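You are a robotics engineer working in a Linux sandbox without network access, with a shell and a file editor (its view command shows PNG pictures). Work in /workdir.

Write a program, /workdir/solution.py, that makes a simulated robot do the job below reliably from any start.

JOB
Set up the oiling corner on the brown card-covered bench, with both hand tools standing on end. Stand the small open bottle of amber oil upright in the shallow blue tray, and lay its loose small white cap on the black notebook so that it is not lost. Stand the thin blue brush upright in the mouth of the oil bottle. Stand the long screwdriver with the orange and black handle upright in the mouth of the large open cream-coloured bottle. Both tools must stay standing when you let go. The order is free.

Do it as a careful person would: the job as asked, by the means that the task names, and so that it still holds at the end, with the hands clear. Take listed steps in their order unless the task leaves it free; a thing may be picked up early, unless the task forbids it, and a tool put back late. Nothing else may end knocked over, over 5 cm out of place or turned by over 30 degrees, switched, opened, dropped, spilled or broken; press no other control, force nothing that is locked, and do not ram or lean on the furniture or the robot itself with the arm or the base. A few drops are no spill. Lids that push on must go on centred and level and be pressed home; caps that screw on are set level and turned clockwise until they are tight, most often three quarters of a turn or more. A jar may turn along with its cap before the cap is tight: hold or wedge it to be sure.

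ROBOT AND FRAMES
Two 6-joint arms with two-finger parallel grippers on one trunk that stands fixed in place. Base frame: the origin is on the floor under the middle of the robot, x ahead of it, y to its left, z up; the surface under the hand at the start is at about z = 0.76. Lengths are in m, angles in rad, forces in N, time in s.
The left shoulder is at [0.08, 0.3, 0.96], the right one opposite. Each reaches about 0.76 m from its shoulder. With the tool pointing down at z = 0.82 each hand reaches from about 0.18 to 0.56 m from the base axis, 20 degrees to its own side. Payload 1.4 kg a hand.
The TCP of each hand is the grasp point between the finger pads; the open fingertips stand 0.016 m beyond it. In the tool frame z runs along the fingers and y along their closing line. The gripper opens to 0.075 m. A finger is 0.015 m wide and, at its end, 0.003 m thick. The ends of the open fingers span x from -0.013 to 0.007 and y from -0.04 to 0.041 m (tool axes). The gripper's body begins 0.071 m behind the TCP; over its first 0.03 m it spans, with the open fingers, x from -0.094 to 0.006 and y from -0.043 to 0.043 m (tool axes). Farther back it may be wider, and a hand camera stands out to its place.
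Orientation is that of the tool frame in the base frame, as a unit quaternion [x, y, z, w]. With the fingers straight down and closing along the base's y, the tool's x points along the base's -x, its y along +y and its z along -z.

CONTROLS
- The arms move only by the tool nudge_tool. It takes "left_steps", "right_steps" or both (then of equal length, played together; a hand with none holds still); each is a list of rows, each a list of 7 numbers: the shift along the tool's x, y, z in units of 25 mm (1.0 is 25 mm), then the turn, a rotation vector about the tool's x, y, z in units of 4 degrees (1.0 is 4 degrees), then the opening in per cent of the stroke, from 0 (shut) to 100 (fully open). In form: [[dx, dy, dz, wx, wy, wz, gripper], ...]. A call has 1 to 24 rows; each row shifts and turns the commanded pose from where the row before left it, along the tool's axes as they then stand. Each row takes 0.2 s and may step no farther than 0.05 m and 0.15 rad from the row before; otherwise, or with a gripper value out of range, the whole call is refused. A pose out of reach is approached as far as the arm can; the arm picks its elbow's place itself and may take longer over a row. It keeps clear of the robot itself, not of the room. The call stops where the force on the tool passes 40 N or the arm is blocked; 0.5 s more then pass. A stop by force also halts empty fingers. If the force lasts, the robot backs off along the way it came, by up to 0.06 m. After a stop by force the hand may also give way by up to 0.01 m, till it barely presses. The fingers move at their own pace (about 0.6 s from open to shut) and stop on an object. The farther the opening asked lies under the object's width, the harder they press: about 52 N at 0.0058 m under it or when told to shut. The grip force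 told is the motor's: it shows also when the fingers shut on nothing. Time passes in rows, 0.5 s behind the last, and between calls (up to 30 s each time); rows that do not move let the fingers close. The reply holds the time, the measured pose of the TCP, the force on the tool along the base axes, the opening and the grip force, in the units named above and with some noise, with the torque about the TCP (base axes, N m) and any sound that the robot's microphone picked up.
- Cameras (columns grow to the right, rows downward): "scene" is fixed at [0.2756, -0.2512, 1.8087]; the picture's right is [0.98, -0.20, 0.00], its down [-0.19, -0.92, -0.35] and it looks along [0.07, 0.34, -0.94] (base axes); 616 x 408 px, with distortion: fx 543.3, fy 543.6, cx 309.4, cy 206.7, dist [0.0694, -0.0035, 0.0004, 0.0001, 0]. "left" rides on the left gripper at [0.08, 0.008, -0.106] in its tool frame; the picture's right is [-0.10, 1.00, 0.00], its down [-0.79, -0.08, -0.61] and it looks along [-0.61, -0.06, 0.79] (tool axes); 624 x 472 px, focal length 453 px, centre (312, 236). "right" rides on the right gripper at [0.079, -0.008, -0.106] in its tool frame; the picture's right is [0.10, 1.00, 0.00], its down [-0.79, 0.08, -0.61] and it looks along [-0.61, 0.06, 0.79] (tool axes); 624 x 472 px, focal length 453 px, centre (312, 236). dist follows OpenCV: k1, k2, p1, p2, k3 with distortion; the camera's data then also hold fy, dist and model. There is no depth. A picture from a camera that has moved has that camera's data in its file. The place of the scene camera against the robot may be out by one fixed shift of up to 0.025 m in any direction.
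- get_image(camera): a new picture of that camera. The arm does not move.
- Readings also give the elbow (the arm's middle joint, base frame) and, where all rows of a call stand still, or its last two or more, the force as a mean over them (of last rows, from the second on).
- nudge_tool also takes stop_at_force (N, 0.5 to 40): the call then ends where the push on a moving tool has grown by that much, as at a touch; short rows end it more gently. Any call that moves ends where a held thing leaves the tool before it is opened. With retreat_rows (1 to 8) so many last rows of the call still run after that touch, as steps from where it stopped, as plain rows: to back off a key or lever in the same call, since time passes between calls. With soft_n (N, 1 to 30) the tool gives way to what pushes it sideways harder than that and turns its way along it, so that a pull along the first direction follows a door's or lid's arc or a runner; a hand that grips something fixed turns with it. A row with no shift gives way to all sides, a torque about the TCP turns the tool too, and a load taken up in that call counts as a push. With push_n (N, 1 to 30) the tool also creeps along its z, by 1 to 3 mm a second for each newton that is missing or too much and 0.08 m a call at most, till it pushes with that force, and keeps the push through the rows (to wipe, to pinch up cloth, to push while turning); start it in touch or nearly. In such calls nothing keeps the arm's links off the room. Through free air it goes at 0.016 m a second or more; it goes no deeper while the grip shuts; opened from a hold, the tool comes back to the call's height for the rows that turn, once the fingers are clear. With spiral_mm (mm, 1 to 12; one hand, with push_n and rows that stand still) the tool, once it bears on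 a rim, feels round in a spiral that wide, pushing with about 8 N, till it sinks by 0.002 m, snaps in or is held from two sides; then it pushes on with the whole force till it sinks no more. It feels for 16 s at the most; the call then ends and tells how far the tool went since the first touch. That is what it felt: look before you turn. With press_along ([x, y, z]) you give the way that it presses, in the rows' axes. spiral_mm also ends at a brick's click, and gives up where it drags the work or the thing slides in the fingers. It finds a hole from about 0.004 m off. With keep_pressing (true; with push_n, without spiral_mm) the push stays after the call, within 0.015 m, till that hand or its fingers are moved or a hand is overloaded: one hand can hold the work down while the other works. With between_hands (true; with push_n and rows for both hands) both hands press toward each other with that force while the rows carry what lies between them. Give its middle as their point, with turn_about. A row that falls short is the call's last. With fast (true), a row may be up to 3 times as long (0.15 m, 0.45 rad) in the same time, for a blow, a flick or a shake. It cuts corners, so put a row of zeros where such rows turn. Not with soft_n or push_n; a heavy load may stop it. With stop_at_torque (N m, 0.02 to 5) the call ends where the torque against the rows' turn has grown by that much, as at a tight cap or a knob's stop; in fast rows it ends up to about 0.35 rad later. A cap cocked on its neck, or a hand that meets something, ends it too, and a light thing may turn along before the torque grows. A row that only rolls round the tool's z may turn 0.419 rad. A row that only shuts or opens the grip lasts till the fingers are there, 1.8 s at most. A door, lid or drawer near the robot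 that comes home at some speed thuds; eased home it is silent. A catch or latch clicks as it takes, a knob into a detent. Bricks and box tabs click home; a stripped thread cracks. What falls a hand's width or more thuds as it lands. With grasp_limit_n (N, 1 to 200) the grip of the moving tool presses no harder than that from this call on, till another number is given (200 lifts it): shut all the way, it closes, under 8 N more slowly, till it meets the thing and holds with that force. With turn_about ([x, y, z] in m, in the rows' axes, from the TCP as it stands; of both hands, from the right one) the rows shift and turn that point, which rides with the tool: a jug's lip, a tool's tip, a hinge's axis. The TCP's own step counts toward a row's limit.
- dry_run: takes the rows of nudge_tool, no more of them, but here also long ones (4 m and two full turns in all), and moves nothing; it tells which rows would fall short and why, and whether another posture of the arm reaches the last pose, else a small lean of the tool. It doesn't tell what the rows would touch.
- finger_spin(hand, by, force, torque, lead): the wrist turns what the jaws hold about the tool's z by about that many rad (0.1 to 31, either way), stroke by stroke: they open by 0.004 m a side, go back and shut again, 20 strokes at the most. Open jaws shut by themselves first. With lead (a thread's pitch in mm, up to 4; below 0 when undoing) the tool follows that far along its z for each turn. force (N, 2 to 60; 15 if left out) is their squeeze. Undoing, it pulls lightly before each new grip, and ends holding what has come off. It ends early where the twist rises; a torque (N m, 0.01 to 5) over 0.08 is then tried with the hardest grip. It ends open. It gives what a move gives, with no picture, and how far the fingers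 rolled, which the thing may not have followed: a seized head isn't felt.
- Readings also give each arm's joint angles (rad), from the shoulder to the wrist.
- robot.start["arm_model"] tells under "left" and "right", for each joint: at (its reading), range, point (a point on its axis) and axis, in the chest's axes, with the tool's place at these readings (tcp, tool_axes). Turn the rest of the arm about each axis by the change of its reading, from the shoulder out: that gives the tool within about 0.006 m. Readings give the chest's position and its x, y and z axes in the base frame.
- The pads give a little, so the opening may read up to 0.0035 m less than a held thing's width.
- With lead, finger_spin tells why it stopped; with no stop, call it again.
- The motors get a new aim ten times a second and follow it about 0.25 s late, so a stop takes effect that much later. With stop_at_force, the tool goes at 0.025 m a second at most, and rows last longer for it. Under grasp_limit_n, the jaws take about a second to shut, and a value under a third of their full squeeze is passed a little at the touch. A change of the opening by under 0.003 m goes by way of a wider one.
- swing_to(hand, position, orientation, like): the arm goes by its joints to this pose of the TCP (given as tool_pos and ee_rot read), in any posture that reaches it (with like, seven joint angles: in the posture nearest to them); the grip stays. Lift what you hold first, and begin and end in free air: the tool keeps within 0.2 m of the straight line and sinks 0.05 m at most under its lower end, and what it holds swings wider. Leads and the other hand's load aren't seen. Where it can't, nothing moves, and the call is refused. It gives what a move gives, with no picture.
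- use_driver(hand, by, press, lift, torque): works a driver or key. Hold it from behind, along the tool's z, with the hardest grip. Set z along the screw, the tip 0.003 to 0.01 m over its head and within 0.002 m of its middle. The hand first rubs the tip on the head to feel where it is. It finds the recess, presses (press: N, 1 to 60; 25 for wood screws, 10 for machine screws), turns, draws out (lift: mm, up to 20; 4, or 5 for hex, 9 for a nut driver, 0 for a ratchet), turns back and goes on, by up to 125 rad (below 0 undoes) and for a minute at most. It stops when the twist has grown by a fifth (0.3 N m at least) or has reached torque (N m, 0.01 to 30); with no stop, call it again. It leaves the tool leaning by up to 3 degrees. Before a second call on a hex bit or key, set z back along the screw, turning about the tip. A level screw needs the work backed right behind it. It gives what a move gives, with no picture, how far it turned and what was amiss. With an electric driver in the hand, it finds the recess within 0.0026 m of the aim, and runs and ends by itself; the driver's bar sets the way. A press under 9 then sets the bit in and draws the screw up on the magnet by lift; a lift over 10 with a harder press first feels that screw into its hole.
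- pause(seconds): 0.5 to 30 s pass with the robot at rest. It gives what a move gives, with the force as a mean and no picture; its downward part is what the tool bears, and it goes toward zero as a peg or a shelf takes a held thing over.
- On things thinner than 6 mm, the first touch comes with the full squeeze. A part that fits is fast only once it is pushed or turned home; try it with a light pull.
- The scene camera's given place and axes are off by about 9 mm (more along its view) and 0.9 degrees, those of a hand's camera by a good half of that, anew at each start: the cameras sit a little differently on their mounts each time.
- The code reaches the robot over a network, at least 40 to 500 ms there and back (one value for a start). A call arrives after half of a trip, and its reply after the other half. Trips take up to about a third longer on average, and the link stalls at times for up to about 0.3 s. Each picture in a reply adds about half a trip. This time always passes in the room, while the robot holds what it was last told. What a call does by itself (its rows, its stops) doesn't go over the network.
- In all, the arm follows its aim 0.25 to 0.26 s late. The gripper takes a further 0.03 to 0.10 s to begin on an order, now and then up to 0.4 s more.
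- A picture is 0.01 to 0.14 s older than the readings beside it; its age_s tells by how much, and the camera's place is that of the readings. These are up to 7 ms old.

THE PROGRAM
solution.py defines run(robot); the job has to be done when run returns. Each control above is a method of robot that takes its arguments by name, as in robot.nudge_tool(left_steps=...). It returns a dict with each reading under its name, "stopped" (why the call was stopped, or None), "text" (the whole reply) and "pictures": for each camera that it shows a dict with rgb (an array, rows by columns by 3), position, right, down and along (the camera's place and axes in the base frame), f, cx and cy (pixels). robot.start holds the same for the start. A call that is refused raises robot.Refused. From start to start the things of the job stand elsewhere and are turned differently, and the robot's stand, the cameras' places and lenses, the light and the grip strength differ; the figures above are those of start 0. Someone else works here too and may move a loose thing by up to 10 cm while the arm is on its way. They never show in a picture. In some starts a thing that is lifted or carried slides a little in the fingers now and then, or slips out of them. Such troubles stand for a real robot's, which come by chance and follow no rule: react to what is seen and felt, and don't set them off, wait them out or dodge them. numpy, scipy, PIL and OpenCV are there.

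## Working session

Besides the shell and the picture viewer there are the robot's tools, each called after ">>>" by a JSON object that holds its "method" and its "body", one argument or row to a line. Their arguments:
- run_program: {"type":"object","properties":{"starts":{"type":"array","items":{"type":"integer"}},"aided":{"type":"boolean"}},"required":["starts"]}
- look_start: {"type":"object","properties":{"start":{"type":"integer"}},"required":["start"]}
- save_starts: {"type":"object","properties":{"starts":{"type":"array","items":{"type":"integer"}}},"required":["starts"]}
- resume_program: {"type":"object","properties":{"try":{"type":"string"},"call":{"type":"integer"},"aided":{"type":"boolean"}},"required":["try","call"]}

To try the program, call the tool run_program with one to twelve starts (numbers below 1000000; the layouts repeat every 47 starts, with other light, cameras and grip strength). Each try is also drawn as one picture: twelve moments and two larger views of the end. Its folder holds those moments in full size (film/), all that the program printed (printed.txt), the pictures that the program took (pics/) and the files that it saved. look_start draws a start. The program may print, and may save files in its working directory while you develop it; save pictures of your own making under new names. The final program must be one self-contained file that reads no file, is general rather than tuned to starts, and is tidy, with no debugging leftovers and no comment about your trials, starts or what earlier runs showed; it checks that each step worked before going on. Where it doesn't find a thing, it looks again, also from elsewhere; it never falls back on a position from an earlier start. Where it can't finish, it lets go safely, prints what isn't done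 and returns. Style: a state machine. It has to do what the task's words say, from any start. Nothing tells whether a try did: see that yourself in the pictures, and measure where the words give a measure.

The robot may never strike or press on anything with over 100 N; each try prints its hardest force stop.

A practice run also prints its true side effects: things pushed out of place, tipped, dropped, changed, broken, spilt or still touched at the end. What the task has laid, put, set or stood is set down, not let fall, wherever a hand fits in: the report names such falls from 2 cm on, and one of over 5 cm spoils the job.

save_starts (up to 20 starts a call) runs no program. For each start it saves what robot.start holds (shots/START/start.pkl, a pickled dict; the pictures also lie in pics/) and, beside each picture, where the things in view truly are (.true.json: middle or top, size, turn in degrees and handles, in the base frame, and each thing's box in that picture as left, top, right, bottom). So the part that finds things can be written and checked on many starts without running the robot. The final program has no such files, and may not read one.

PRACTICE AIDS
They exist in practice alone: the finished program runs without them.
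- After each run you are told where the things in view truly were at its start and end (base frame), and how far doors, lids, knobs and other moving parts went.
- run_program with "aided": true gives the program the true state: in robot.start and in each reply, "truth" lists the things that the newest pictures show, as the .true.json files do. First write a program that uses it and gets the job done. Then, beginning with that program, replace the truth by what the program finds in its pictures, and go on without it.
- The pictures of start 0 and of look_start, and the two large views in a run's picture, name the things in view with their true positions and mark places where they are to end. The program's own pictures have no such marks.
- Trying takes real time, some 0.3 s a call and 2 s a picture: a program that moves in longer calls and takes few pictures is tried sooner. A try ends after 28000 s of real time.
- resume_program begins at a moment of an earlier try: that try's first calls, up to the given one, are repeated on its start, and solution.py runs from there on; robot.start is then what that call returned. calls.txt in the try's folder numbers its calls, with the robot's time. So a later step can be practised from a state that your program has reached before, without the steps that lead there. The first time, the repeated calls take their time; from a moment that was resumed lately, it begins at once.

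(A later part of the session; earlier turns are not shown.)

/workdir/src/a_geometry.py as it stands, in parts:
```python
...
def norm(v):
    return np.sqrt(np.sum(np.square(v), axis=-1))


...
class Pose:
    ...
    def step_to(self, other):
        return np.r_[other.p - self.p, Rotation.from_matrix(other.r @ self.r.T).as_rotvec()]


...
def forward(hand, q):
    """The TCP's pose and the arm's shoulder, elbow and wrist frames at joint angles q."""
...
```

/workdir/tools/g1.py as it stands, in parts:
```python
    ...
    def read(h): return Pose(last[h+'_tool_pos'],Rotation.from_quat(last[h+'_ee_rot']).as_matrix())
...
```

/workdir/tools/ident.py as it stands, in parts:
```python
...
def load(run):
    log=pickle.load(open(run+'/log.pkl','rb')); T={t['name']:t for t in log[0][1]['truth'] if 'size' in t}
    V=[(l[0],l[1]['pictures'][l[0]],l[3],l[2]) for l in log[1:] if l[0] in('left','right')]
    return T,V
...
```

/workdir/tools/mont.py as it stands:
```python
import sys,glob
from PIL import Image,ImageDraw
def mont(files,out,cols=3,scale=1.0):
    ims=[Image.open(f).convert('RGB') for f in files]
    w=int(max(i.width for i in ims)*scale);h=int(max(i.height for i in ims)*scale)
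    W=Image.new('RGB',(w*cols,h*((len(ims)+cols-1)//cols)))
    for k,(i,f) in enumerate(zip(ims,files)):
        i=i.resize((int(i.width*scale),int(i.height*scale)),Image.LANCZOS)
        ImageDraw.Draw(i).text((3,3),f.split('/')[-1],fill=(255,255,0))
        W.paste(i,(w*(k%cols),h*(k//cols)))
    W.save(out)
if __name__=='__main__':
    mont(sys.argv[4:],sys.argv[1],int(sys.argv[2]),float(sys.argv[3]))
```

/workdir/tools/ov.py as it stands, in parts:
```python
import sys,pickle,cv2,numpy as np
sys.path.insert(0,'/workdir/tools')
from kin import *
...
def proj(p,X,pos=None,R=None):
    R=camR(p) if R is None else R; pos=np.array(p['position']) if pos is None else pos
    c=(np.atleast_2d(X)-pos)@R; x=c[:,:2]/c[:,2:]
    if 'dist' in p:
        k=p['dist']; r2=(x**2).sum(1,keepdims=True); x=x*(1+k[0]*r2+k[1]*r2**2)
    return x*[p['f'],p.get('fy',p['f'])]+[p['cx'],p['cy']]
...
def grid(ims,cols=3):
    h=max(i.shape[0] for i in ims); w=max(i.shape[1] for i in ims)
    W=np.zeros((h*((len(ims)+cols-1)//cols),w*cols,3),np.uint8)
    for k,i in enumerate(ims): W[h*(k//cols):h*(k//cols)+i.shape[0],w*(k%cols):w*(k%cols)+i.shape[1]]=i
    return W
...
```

>>> {"method": "run_program", "body": {
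  "starts": [3,8,14,21,33,36],
  "aided": true
}}

```text
start 3: the program ran to its end; ended at 146 s after 95 calls; force stops 0; side effects: none; picture: runs/013_start3/film.png
truly, at the start (base frame, m): small oil bottle middle [0.557, -0.318, 0.809], turned -153.0 degrees; bobbin tray middle [0.42, -0.09, 0.769], turned 90.0 degrees; small lint brush middle [0.314, -0.254, 0.764], turned -97.0 degrees; cross screwdriver middle [0.223, -0.11, 0.777], turned -89.0 degrees; large glue bottle middle [0.427, -0.203, 0.846], turned -2.0 degrees; lid middle [0.32, -0.04, 0.768], turned 90.0 degrees; tally book middle [0.3, 0.12, 0.768], turned 180.0 degrees; shoe upper middle [0.528, 0.111, 0.829], its own corners [[0.536, 0.193, 0.813], [0.472, 0.172, 0.814], [0.517, 0.012, 0.813], [0.594, 0.037, 0.811]], 100% lying open; shoe upper middle [0.527, 0.111, 0.826], its own corners [[0.536, 0.193, 0.811], [0.472, 0.172, 0.81], [0.517, 0.012, 0.81], [0.593, 0.037, 0.809]], 100% lying open; shoe upper middle [0.527, 0.111, 0.824], its own corners [[0.536, 0.193, 0.807], [0.472, 0.172, 0.808], [0.517, 0.012, 0.807], [0.593, 0.037, 0.807]], 100% lying open; shoe upper middle [0.527, 0.111, 0.821], its own corners [[0.536, 0.193, 0.805], [0.472, 0.172, 0.805], [0.517, 0.012, 0.804], [0.593, 0.037, 0.804]], 100% lying open; shoe upper middle [0.528, 0.111, 0.818], its own corners [[0.536, 0.193, 0.802], [0.472, 0.172, 0.802], [0.518, 0.012, 0.802], [0.593, 0.037, 0.802]], 100% lying open; shoe upper middle [0.528, 0.111, 0.816], its own corners [[0.536, 0.193, 0.8], [0.473, 0.172, 0.8], [0.518, 0.012, 0.8], [0.593, 0.037, 0.8]], 100% lying open; red basket middle [0.577, 0.096, 0.814], turned 108.0 degrees; black insole board pack middle [0.577, 0.096, 0.782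], turned 108.0 degrees; shoe upper middle [0.631, 0.098, 0.813], its own corners [[0.583, 0.159, 0.837], [0.642, 0.182, 0.818], [0.696, 0.025, 0.813], [0.622, -0.001, 0.825]], 100% lying open
truly, at the end (base frame, m): small oil bottle middle [0.557, -0.318, 0.809], turned -153.0 degrees; bobbin tray middle [0.42, -0.09, 0.769], turned 90.0 degrees; small lint brush middle [0.314, -0.254, 0.764], turned -97.0 degrees; cross screwdriver middle [0.223, -0.11, 0.777], turned -89.0 degrees; large glue bottle middle [0.427, -0.203, 0.846], turned -2.0 degrees; lid middle [0.32, -0.04, 0.768], turned 90.0 degrees; tally book middle [0.3, 0.12, 0.768], turned 180.0 degrees; masking tape roll middle [0.382, -0.3, 0.782], turned 90.0 degrees

start 8: the program ran to its end; ended at 143 s after 100 calls; force stops 0; side effects: none; picture: runs/013_start8/film.png
truly, at the start (base frame, m): small oil bottle middle [0.696, -0.242, 0.809], turned 90.0 degrees; bobbin tray middle [0.52, -0.09, 0.769], turned 90.0 degrees; small lint brush middle [0.425, -0.143, 0.766], turned 134.0 degrees; cross screwdriver middle [0.35, -0.12, 0.777], turned 90.0 degrees; large glue bottle middle [0.597, -0.287, 0.846], turned 37.0 degrees; lid middle [0.42, -0.04, 0.768], turned 90.0 degrees; tally book middle [0.4, 0.12, 0.768], turned 180.0 degrees; masking tape roll middle [0.482, -0.3, 0.782], turned 90.0 degrees; strap snippet middle [0.428, -0.112, 0.762], its own corners [[0.436, -0.121, 0.762], [0.433, -0.102, 0.762], [0.419, -0.104, 0.762], [0.422, -0.123, 0.762]], 100% lying open; shoe upper middle [0.628, 0.111, 0.829], its own corners [[0.636, 0.193, 0.813], [0.572, 0.172, 0.814], [0.617, 0.012, 0.813], [0.694, 0.037, 0.811]], 100% lying open; shoe upper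 middle [0.627, 0.111, 0.826], its own corners [[0.636, 0.193, 0.811], [0.572, 0.172, 0.81], [0.617, 0.012, 0.81], [0.693, 0.037, 0.809]], 100% lying open; shoe upper middle [0.627, 0.111, 0.821], its own corners [[0.636, 0.193, 0.805], [0.572, 0.172, 0.805], [0.617, 0.012, 0.804], [0.693, 0.037, 0.804]], 100% lying open; shoe upper middle [0.628, 0.111, 0.816], its own corners [[0.636, 0.193, 0.8], [0.573, 0.172, 0.8], [0.618, 0.012, 0.8], [0.693, 0.037, 0.8]], 100% lying open; small tape roll middle [0.725, -0.317, 0.766], turned 90.0 degrees; red basket middle [0.677, 0.096, 0.814], turned 108.0 degrees; black insole board pack middle [0.677, 0.096, 0.782], turned 108.0 degrees
truly, at the end (base frame, m): small oil bottle middle [0.696, -0.242, 0.809], turned 90.0 degrees; bobbin tray middle [0.52, -0.09, 0.769], turned 90.0 degrees; small lint brush middle [0.425, -0.143, 0.766], turned 134.0 degrees; cross screwdriver middle [0.35, -0.12, 0.777], turned 90.0 degrees; large glue bottle middle [0.597, -0.287, 0.846], turned 37.0 degrees; lid middle [0.42, -0.04, 0.768], turned 90.0 degrees; tally book middle [0.4, 0.12, 0.768], turned 180.0 degrees; masking tape roll middle [0.482, -0.3, 0.782], turned 90.0 degrees

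start 14: the program ran to its end; ended at 150 s after 98 calls; force stops 0; side effects: none; picture: runs/013_start14/film.png
truly, at the start (base frame, m): small oil bottle middle [0.646, -0.192, 0.809], turned 90.0 degrees; bobbin tray middle [0.47, -0.04, 0.769], turned 90.0 degrees; small lint brush middle [0.38, -0.096, 0.766], turned -61.0 degrees; cross screwdriver middle [0.3, -0.07, 0.777], turned 90.0 degrees; large glue bottle middle [0.552, -0.209, 0.846], turned -70.0 degrees; lid middle [0.37, 0.01, 0.768], turned 90.0 degrees; tally book middle [0.329, 0.295, 0.768], turned 177.0 degrees; masking tape roll middle [0.432, -0.25, 0.782], turned 90.0 degrees; shoe upper middle [0.578, 0.161, 0.829], its own corners [[0.586, 0.243, 0.813], [0.522, 0.222, 0.814], [0.567, 0.062, 0.813], [0.644, 0.087, 0.811]], 100% lying open; shoe upper middle [0.577, 0.161, 0.826], its own corners [[0.586, 0.243, 0.811], [0.522, 0.222, 0.81], [0.567, 0.062, 0.81], [0.643, 0.087, 0.809]], 100% lying open; shoe upper middle [0.577, 0.161, 0.824], its own corners [[0.586, 0.243, 0.807], [0.522, 0.222, 0.808], [0.567, 0.062, 0.807], [0.643, 0.087, 0.807]], 100% lying open; shoe upper middle [0.577, 0.161, 0.821], its own corners [[0.586, 0.243, 0.805], [0.522, 0.222, 0.805], [0.567, 0.062, 0.804], [0.643, 0.087, 0.804]], 100% lying open; shoe upper middle [0.578, 0.161, 0.818], its own corners [[0.586, 0.243, 0.802], [0.522, 0.222, 0.802], [0.568, 0.062, 0.802], [0.643, 0.087, 0.802]], 100% lying open; shoe upper middle [0.578, 0.161, 0.816], its own corners [[0.586, 0.243, 0.8], [0.523, 0.222, 0.8], [0.568, 0.062, 0.8], [0.643, 0.087, 0.8]], 100% lying open; strap snippet middle [0.378, -0.062, 0.762], its own corners [[0.386, -0.071, 0.762], [0.383, -0.052, 0.762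], [0.369, -0.054, 0.762], [0.372, -0.073, 0.762]], 100% lying open; red basket middle [0.627, 0.146, 0.814], turned 108.0 degrees
truly, at the end (base frame, m): small oil bottle middle [0.646, -0.192, 0.809], turned 90.0 degrees; bobbin tray middle [0.47, -0.04, 0.769], turned 90.0 degrees; small lint brush middle [0.38, -0.096, 0.766], turned -61.0 degrees; cross screwdriver middle [0.3, -0.07, 0.777], turned 90.0 degrees; large glue bottle middle [0.552, -0.209, 0.846], turned -70.0 degrees; lid middle [0.37, 0.01, 0.768], turned 90.0 degrees; tally book middle [0.329, 0.295, 0.768], turned 177.0 degrees; masking tape roll middle [0.432, -0.25, 0.782], turned 90.0 degrees

start 21: the program ran to its end; ended at 165 s after 103 calls; force stops 0; side effects: none; picture: runs/013_start21/film.png
truly, at the start (base frame, m): small oil bottle middle [0.632, -0.257, 0.809], turned -93.0 degrees; bobbin tray middle [0.47, -0.09, 0.769], turned 90.0 degrees; small lint brush middle [0.439, -0.193, 0.764], turned -16.0 degrees; cross screwdriver middle [0.297, -0.208, 0.775], turned 108.0 degrees; large glue bottle middle [0.54, -0.274, 0.846], turned 177.0 degrees; lid middle [0.37, -0.04, 0.768], turned 90.0 degrees; tally book middle [0.35, 0.12, 0.768], turned 180.0 degrees; masking tape roll middle [0.432, -0.3, 0.782], turned 90.0 degrees; strap snippet middle [0.378, -0.112, 0.762], its own corners [[0.386, -0.121, 0.762], [0.383, -0.102, 0.762], [0.369, -0.104, 0.762], [0.372, -0.123, 0.762]], 100% lying open; shoe upper middle [0.578, 0.111, 0.829], its own corners [[0.586, 0.193, 0.813], [0.522, 0.172, 0.814], [0.567, 0.012, 0.813], [0.644, 0.037, 0.811]], 100% lying open; shoe upper middle [0.577, 0.111, 0.826], its own corners [[0.586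, 0.193, 0.811], [0.522, 0.172, 0.81], [0.567, 0.012, 0.81], [0.643, 0.037, 0.809]], 100% lying open; shoe upper middle [0.577, 0.111, 0.824], its own corners [[0.586, 0.193, 0.807], [0.522, 0.172, 0.808], [0.567, 0.012, 0.807], [0.643, 0.037, 0.807]], 100% lying open; shoe upper middle [0.577, 0.111, 0.821], its own corners [[0.586, 0.193, 0.805], [0.522, 0.172, 0.805], [0.567, 0.012, 0.804], [0.643, 0.037, 0.804]], 100% lying open; shoe upper middle [0.578, 0.111, 0.816], its own corners [[0.586, 0.193, 0.8], [0.523, 0.172, 0.8], [0.568, 0.012, 0.8], [0.643, 0.037, 0.8]], 100% lying open; small tape roll middle [0.675, -0.317, 0.766], turned 90.0 degrees; red basket middle [0.627, 0.096, 0.814], turned 108.0 degrees
truly, at the end (base frame, m): small oil bottle middle [0.632, -0.257, 0.809], turned -93.0 degrees; bobbin tray middle [0.47, -0.09, 0.769], turned 90.0 degrees; small lint brush middle [0.439, -0.193, 0.764], turned -16.0 degrees; cross screwdriver middle [0.297, -0.208, 0.775], turned 108.0 degrees; large glue bottle middle [0.54, -0.274, 0.846], turned 177.0 degrees; lid middle [0.37, -0.04, 0.768], turned 90.0 degrees; tally book middle [0.35, 0.12, 0.768], turned 180.0 degrees; masking tape roll middle [0.432, -0.3, 0.782], turned 90.0 degrees

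start 33: the program ran to its end; ended at 132 s after 86 calls; force stops 0; side effects: none; picture: runs/013_start33/film.png
truly, at the start (base frame, m): small oil bottle middle [0.696, -0.142, 0.809], turned 90.0 degrees; bobbin tray middle [0.52, 0.01, 0.769], turned 90.0 degrees; small lint brush middle [0.389, -0.193, 0.764], turned 118.0 degrees; cross screwdriver middle [0.35, -0.02, 0.777], turned 90.0 degrees; large glue bottle middle [0.599, -0.202, 0.846], turned -55.0 degrees; lid middle [0.42, 0.06, 0.768], turned 90.0 degrees; tally book middle [0.358, 0.275, 0.768], turned -154.0 degrees; masking tape roll middle [0.482, -0.2, 0.782], turned 90.0 degrees; shoe upper middle [0.628, 0.211, 0.829], its own corners [[0.636, 0.293, 0.813], [0.572, 0.272, 0.814], [0.617, 0.112, 0.813], [0.694, 0.137, 0.811]], 100% lying open; shoe upper middle [0.627, 0.211, 0.826], its own corners [[0.636, 0.293, 0.811], [0.572, 0.272, 0.81], [0.617, 0.112, 0.81], [0.693, 0.137, 0.809]], 100% lying open; shoe upper middle [0.627, 0.211, 0.824], its own corners [[0.636, 0.293, 0.807], [0.572, 0.272, 0.808], [0.617, 0.112, 0.807], [0.693, 0.137, 0.807]], 100% lying open; shoe upper middle [0.627, 0.211, 0.821], its own corners [[0.636, 0.293, 0.805], [0.572, 0.272, 0.805], [0.617, 0.112, 0.804], [0.693, 0.137, 0.804]], 100% lying open; shoe upper middle [0.628, 0.211, 0.818], its own corners [[0.636, 0.293, 0.802], [0.572, 0.272, 0.802], [0.618, 0.112, 0.802], [0.693, 0.137, 0.802]], 100% lying open; shoe upper middle [0.628, 0.211, 0.816], its own corners [[0.636, 0.293, 0.8], [0.573, 0.272, 0.8], [0.618, 0.112, 0.8], [0.693, 0.137, 0.8]], 100% lying open; red basket middle [0.677, 0.196, 0.814], turned 108.0 degrees; strap snippet middle [0.428, -0.012, 0.762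], its own corners [[0.436, -0.021, 0.762], [0.433, -0.002, 0.762], [0.419, -0.004, 0.762], [0.422, -0.023, 0.762]], 100% lying open
truly, at the end (base frame, m): small oil bottle middle [0.696, -0.142, 0.809], turned 90.0 degrees; bobbin tray middle [0.52, 0.01, 0.769], turned 90.0 degrees; small lint brush middle [0.389, -0.193, 0.764], turned 118.0 degrees; cross screwdriver middle [0.35, -0.02, 0.777], turned 90.0 degrees; large glue bottle middle [0.599, -0.202, 0.846], turned -55.0 degrees; lid middle [0.42, 0.06, 0.768], turned 90.0 degrees; tally book middle [0.358, 0.275, 0.768], turned -154.0 degrees

start 36: the program ran to its end; ended at 161 s after 105 calls; force stops 0; side effects: none; picture: runs/013_start36/film.png
truly, at the start (base frame, m): small oil bottle middle [0.646, -0.142, 0.809], turned 90.0 degrees; bobbin tray middle [0.47, 0.01, 0.769], turned 90.0 degrees; small lint brush middle [0.335, 0.033, 0.766], turned 92.0 degrees; cross screwdriver middle [0.265, -0.014, 0.777], turned 89.0 degrees; large glue bottle middle [0.549, -0.159, 0.846], turned 123.0 degrees; lid middle [0.37, 0.06, 0.768], turned 90.0 degrees; tally book middle [0.312, 0.284, 0.768], turned 155.0 degrees; masking tape roll middle [0.432, -0.2, 0.782], turned 90.0 degrees; shoe upper middle [0.578, 0.211, 0.829], its own corners [[0.586, 0.293, 0.813], [0.522, 0.272, 0.814], [0.567, 0.112, 0.813], [0.644, 0.137, 0.811]], 100% lying open; shoe upper middle [0.577, 0.211, 0.826], its own corners [[0.586, 0.293, 0.811], [0.522, 0.272, 0.81], [0.567, 0.112, 0.81], [0.643, 0.137, 0.809]], 100% lying open; shoe upper middle [0.577, 0.211, 0.824], its own corners [[0.586, 0.293, 0.807], [0.522, 0.272, 0.808], [0.567, 0.112, 0.807], [0.643, 0.137, 0.807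]], 100% lying open; shoe upper middle [0.577, 0.211, 0.821], its own corners [[0.586, 0.293, 0.805], [0.522, 0.272, 0.805], [0.567, 0.112, 0.804], [0.643, 0.137, 0.804]], 100% lying open; shoe upper middle [0.578, 0.211, 0.818], its own corners [[0.586, 0.293, 0.802], [0.522, 0.272, 0.802], [0.568, 0.112, 0.802], [0.643, 0.137, 0.802]], 100% lying open; shoe upper middle [0.578, 0.211, 0.816], its own corners [[0.586, 0.293, 0.8], [0.523, 0.272, 0.8], [0.568, 0.112, 0.8], [0.643, 0.137, 0.8]], 100% lying open; red basket middle [0.627, 0.196, 0.814], turned 108.0 degrees; black insole board pack middle [0.627, 0.196, 0.782], turned 108.0 degrees
truly, at the end (base frame, m): small oil bottle middle [0.646, -0.142, 0.809], turned 90.0 degrees; bobbin tray middle [0.47, 0.01, 0.769], turned 90.0 degrees; small lint brush middle [0.335, 0.033, 0.766], turned 92.0 degrees; cross screwdriver middle [0.265, -0.014, 0.777], turned 89.0 degrees; large glue bottle middle [0.549, -0.159, 0.846], turned 123.0 degrees; lid middle [0.37, 0.06, 0.768], turned 90.0 degrees; tally book middle [0.312, 0.284, 0.768], turned 155.0 degrees; masking tape roll middle [0.432, -0.2, 0.782], turned 90.0 degrees
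```

```bash
cd /workdir; ls runs
```

```text
002_start1
004_start0
005_start0
006_start0
007_start0
008_start0
009_start0
010_start0
011_start0
012_start0
013_start14
013_start21
013_start3
013_start33
013_start36
013_start8
```

```bash
cd /workdir
cat > /tmp/t.py <<'E'
import pickle,numpy as np
np.set_printoptions(precision=2,suppress=True,linewidth=200)
import cv2
W=np.full((900,1500,3),255,np.uint8)
for si,s in enumerate((3,8,14,21,33,36)):
    log,fr=pickle.load(open(f'/workdir/runs/013_start{s}/log.pkl','rb'))
    for h in('right','left'):
        F=[f for f in fr if f[0]==h]; C=np.array([f[1] for f in F]); Q=np.array([f[2] for f in F]); e=np.degrees(C-Q)[1:]; dq=np.degrees(np.diff(Q,axis=0)); dc=np.degrees(np.diff(C,axis=0))
        big=abs(dc).max(1)>5; o=''
        for j in range(6):
            m=big&(abs(dq[:,j])>5); m2=~big&(abs(dq[:,j])>.1); f=e[:,j]*np.sign(dq[:,j])
            o+=' | %.2f±%.2f %.2f±%.2f'%(f[m].mean(),f[m].std(),f[m2].mean() if m2.any() else 9,f[m2].std() if m2.any() else 9)
            for a,b,bg in zip(dq[:,j],e[:,j],big): cv2.circle(W,(int(250+500*(j%3)+np.clip(a,-1.5,1.5)*150+(bg*np.sign(a)*si*3)),int(225+450*(j//3)-b*150)),2,[(255,0,0),(0,150,0),(0,0,255),(0,0,0),(200,0,200),(0,150,200)][si],-1)
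        print(s,h[0],o)
for j in range(6):
    cv2.line(W,(500*(j%3),225+450*(j//3)),(500*(j%3)+490,225+450*(j//3)),(128,)*3)
    for v in(-1,1): cv2.line(W,(500*(j%3)+240,225+450*(j//3)+150*v),(500*(j%3)+260,225+450*(j//3)+150*v),(128,)*3)
cv2.imwrite('/workdir/viz/a.png',W)
E
python /tmp/t.py; python tools/mont.py viz/b.png 5 0.5 $(ls runs/013_start3/pics/*_{left,right}.png | sort | tail -18) $(ls runs/013_start33/pics/*_right.png | sort | tail -7)
```

```text
3 r  | 0.24±0.21 0.16±0.15 | 0.44±0.19 0.20±0.24 | 0.38±0.22 0.26±0.21 | 0.30±0.24 0.07±0.33 | 0.35±0.16 0.25±0.22 | 0.32±0.36 0.08±0.30
3 l  | 0.11±0.18 0.09±0.17 | 0.41±0.50 0.29±0.35 | 0.00±1.31 -0.39±1.23 | 0.48±1.19 -0.02±1.41 | 0.34±0.10 0.11±0.27 | 0.20±0.19 0.05±0.18
8 r  | 0.16±0.12 0.17±0.15 | 0.71±0.24 0.23±0.22 | 0.55±0.30 0.32±0.20 | 0.31±0.22 0.06±0.21 | 0.39±0.13 0.18±0.18 | 0.24±0.24 0.16±0.21
8 l  | 0.16±0.19 0.14±0.20 | 0.54±0.41 0.40±0.42 | 0.30±0.40 0.07±0.41 | 0.26±0.56 0.10±0.32 | 0.42±0.20 0.18±0.28 | 0.42±0.17 0.12±0.18
14 r  | 0.12±0.16 0.17±0.16 | 0.76±0.17 0.27±0.40 | 0.61±0.33 0.09±0.31 | 0.47±0.31 0.14±0.25 | 0.47±0.24 0.13±0.28 | 0.31±0.25 0.10±0.23
14 l  | 0.27±0.19 0.25±0.17 | 0.67±0.27 0.37±0.35 | 0.38±0.46 0.08±0.33 | 0.49±0.45 0.16±0.33 | 0.41±0.08 0.31±0.18 | 0.31±0.28 0.16±0.15
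21 r  | -33.65±40.90 0.09±0.93 | 1.21±41.69 0.03±0.50 | 8.23±24.46 0.30±0.33 | 8.98±29.45 0.15±0.46 | -32.33±28.74 0.11±0.36 | -4.52±73.92 0.15±0.57
21 l  | 0.25±0.20 0.09±0.13 | 0.58±0.30 0.43±0.31 | 0.23±0.61 0.08±0.35 | 0.39±0.27 0.05±0.37 | 0.46±0.20 0.21±0.20 | 0.32±0.19 0.15±0.26
33 r  | 0.07±0.25 0.19±0.17 | 0.51±0.10 0.21±0.32 | 0.12±0.55 -0.23±0.71 | -0.23±0.19 -0.21±0.79 | 0.29±0.17 0.27±0.20 | 0.07±0.50 -0.19±0.58
33 l  | 0.31±0.23 0.15±0.16 | 0.81±0.80 0.18±0.39 | 0.95±1.50 0.02±0.36 | -0.04±0.85 0.07±0.41 | 0.46±0.13 0.28±0.21 | 0.32±0.25 0.14±0.27
36 r  | 0.20±0.35 0.16±0.19 | 0.44±0.23 0.30±0.37 | 0.45±0.43 0.22±0.33 | 0.28±0.43 0.17±0.25 | 0.50±0.21 0.31±0.18 | 0.38±0.28 0.08±0.14
36 l  | 0.04±0.21 0.16±0.12 | 0.37±0.22 0.12±0.39 | 0.40±0.29 0.21±0.31 | 0.30±0.31 0.09±0.23 | 0.31±0.22 0.18±0.27 | 0.26±0.16 0.20±0.18
```

View /workdir/viz/a.png

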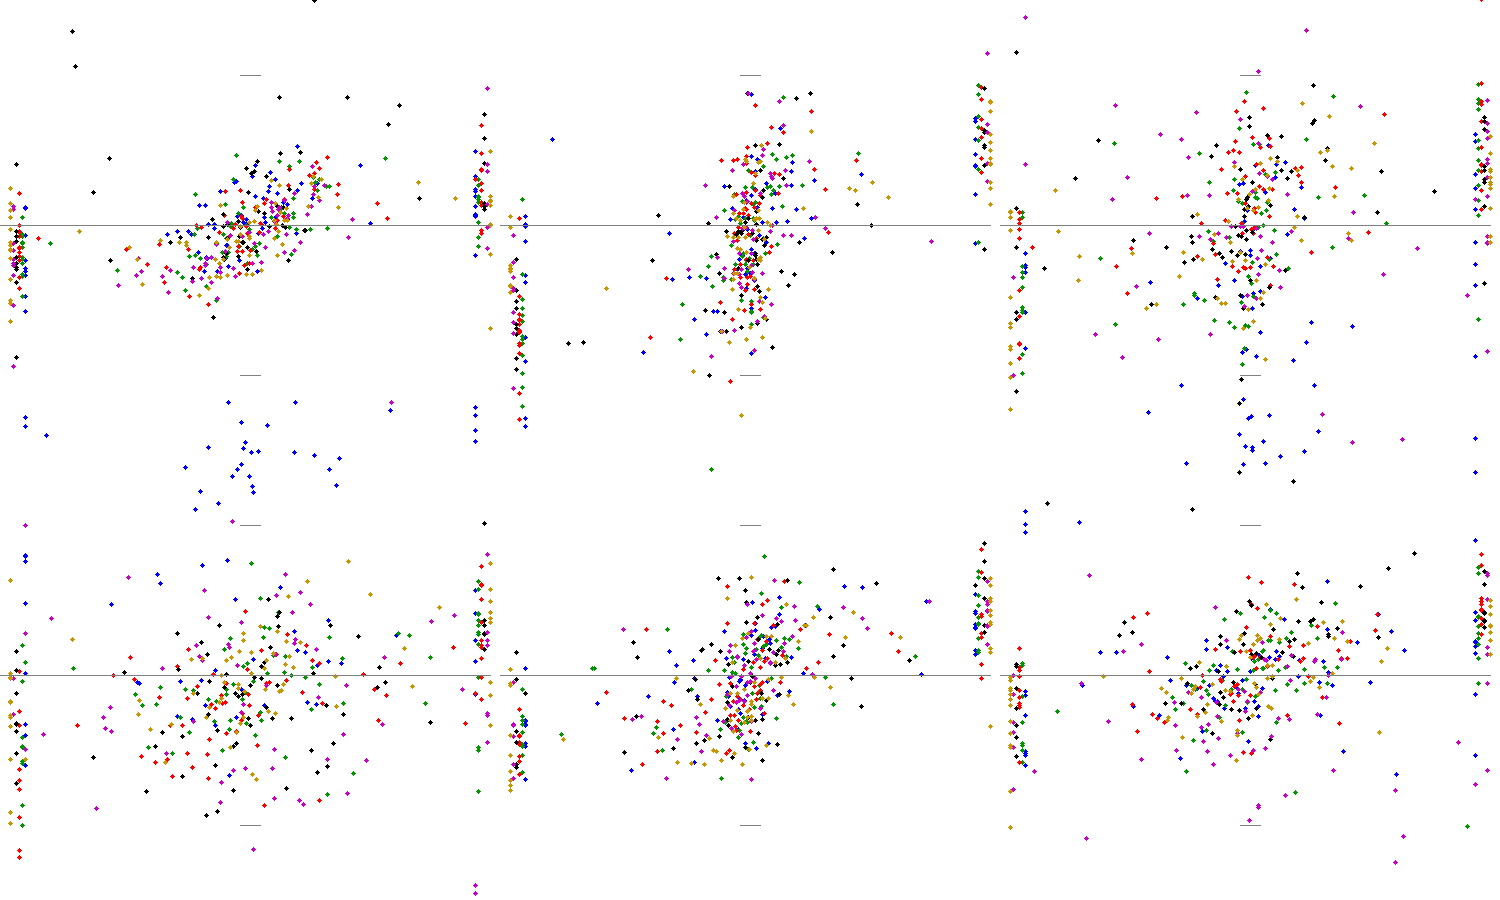

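View /workdir/viz/b.png

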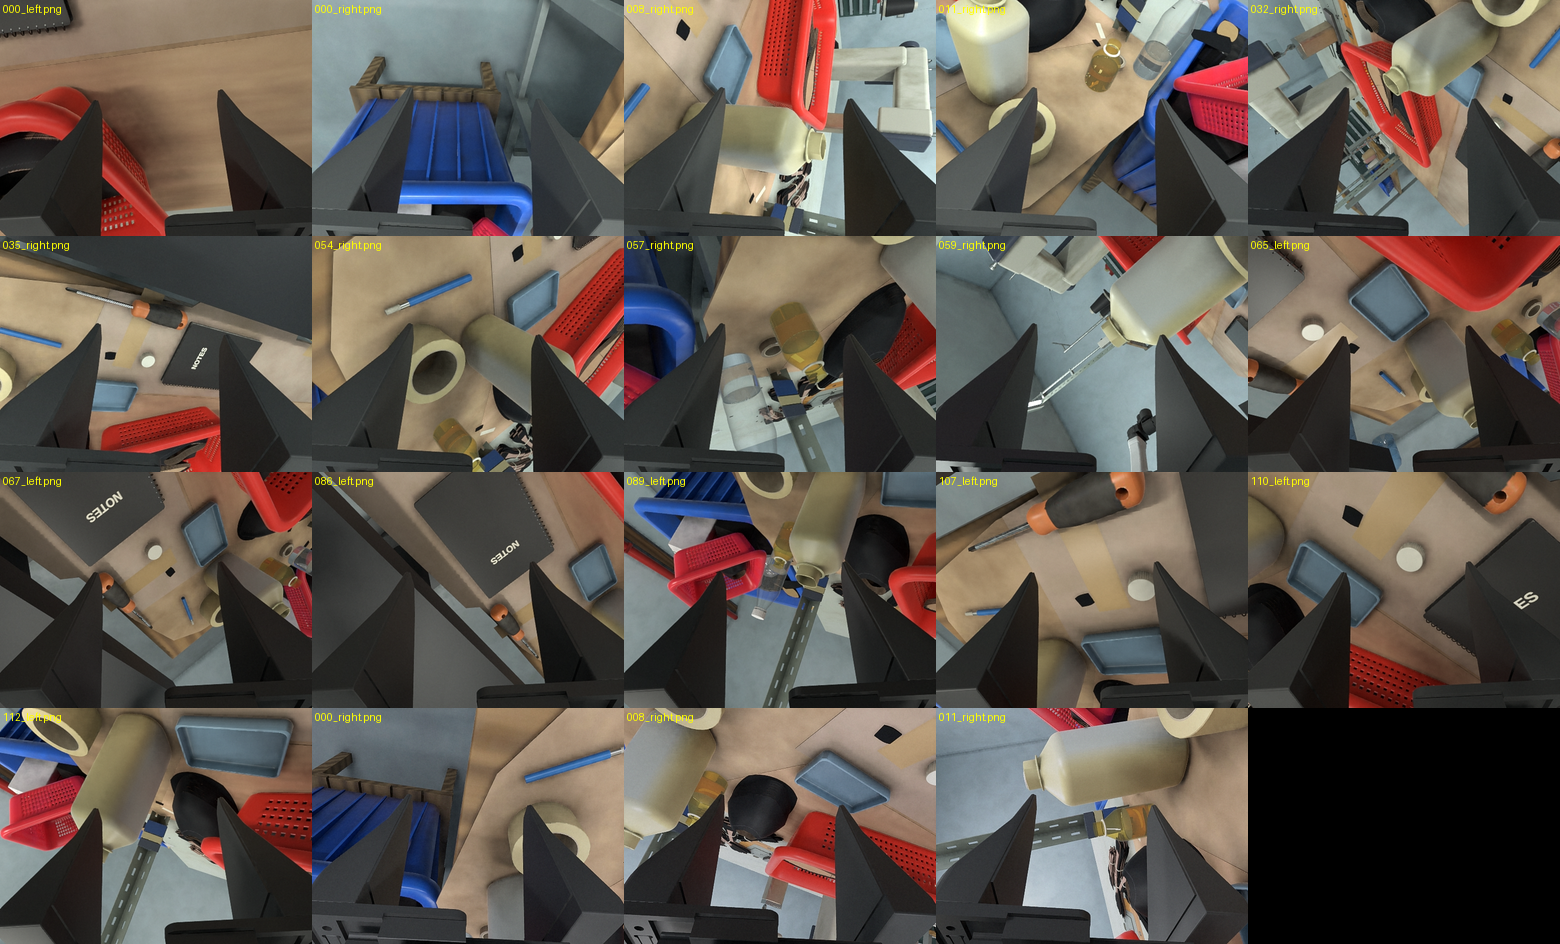

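```bash
cd /workdir; cat > /tmp/t.py <<'E'
import pickle,numpy as np
exec(open('/workdir/src/a_geometry.py').read())
np.set_printoptions(precision=2,suppress=True,linewidth=200)
for s,h in((21,'right'),(3,'left'),(33,'left'),(33,'right')):
    log,fr=pickle.load(open(f'/workdir/runs/013_start{s}/log.pkl','rb'))
    F=[f for f in fr if f[0]==h]; n=0
    for a,b in zip(F,F[1:]):
        e=np.degrees(b[1]-b[2])
        if abs(e).max()>2 and abs(b[1]-a[1]).max()>.1 and n<3:
            n+=1; print(s,h,'from',a[1],'to',b[1],'err',e,'tcp',forward(h,b[1])[0].p,(forward(h,b[1])[0].step_to(forward(h,b[2])[0])*[1e3,1e3,1e3,57,57,57]),b[3])
    if s==21:
        for l in log[1:]:
            if l[0]=='right': print([x for x in l[2]['text'].split('\n') if not x.startswith(('left','right','chest'))])
E
python /tmp/t.py
```

```text
21 right from [-0.35 -1.01  2.38  1.43 -0.38 -0.86] to [-0.68  0.01  2.63  0.3  -1.09  1.1 ] err [-16.    50.32  13.54 -56.69 -35.75  98.07] tcp [ 0.32 -0.29  0.92] [-143.34    3.78   46.92  -79.29  -43.08   74.28] [0.3, 0.9, 2.1]
21 right from [-0.68  0.01  2.63  0.3  -1.09  1.1 ] to [-0.5   0.26  2.21  0.03 -0.9  -0.39] err [-82.47  59.7  -14.67 -42.7  -62.76  55.41] tcp [ 0.44 -0.37  0.88] [-191.44  203.67  110.78  -78.58  -42.7    74.03] [-0.9, -0.6, 1.1]
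21 right from [-0.5   0.26  2.21  0.03 -0.9  -0.39] to [ 0.21 -0.12  2.41  0.29 -0.13  0.93] err [-59.67  54.86 -30.5  -22.56 -46.04  88.07] tcp [ 0.36 -0.18  0.9 ] [-143.66  -50.48    0.44  -82.56  -39.69   99.56] [0.0, 0.8, 2.1]
['time: 13.1']
['time: 16.3']
['time: 38.5']
['time: 42.6']
['time: 62.0']
['time: 67.0']
['time: 69.8']
['time: 71.7']
['time: 73.7']
3 left from [-0.91 -0.25  2.1   0.91 -0.16  1.07] to [-0.86 -0.37  2.03  1.36 -0.2   1.23] err [ 0.23  0.06 -2.05  1.73  0.04  0.19] tcp [0.24 0.21 1.01] [-0.53 -0.46 -8.83  0.18  0.13 -0.04] [-3.5, 0.9, -4.3]
33 left from [-0.31  0.68  1.33  1.12  0.13 -0.27] to [-0.98  1.05  0.66  0.93 -0.49 -1.58] err [-0.23  3.13 -5.36  2.06 -0.6  -0.49] tcp [ 0.44 -0.19  0.91] [-3.71  6.71  1.53  0.16  0.49 -0.43] [-8.0, 14.2, -2.9]
```

```bash
cd /workdir
cat > /tmp/t.py <<'E'
import pickle,numpy as np,cv2,sys
sys.path.insert(0,'/workdir/tools')
from ov import *
ims=[]
for s in(8,14,21,36,33):
    log,fr=pickle.load(open(f'/workdir/runs/013_start{s}/log.pkl','rb'))
    T={t['name']:t for t in log[1][3] if 'size' in t and t['centre'][2]<.9}
    for c,p,r,t in log[1:]:
        for n,z in(('small oil bottle',.83),('large glue bottle',.905)):
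            X=np.r_[T[n]['centre'][:2],z]; d=X-p['position']; el=np.degrees(np.arcsin(-d[2]/np.linalg.norm(d))); u=proj(p,X)[0]
            if c!='scene' and el>30 and d@p['along']>0 and 60<u[0]<560 and 40<u[1]<(170 if abs(u[0]-312)>100 else 330):
                k=int(.07*453/np.linalg.norm(d)); im=np.pad(p['rgb'][...,::-1],((300,300),(300,300),(0,0)))[int(u[1])+300-k:int(u[1])+300+k,int(u[0])+300-k:int(u[0])+300+k]
                im=cv2.resize(im,(260,260),interpolation=cv2.INTER_CUBIC); cv2.putText(im,'%d %s el%d'%(s,c[0],el),(2,14),0,.5,(0,255,255)); ims.append((n,im))
ims.sort(key=lambda x:x[0]); print(len(ims)); cv2.imwrite('/workdir/viz/a.png',grid([i[1] for i in ims[:24]],6))
E
python /tmp/t.py
```

```text
22
```

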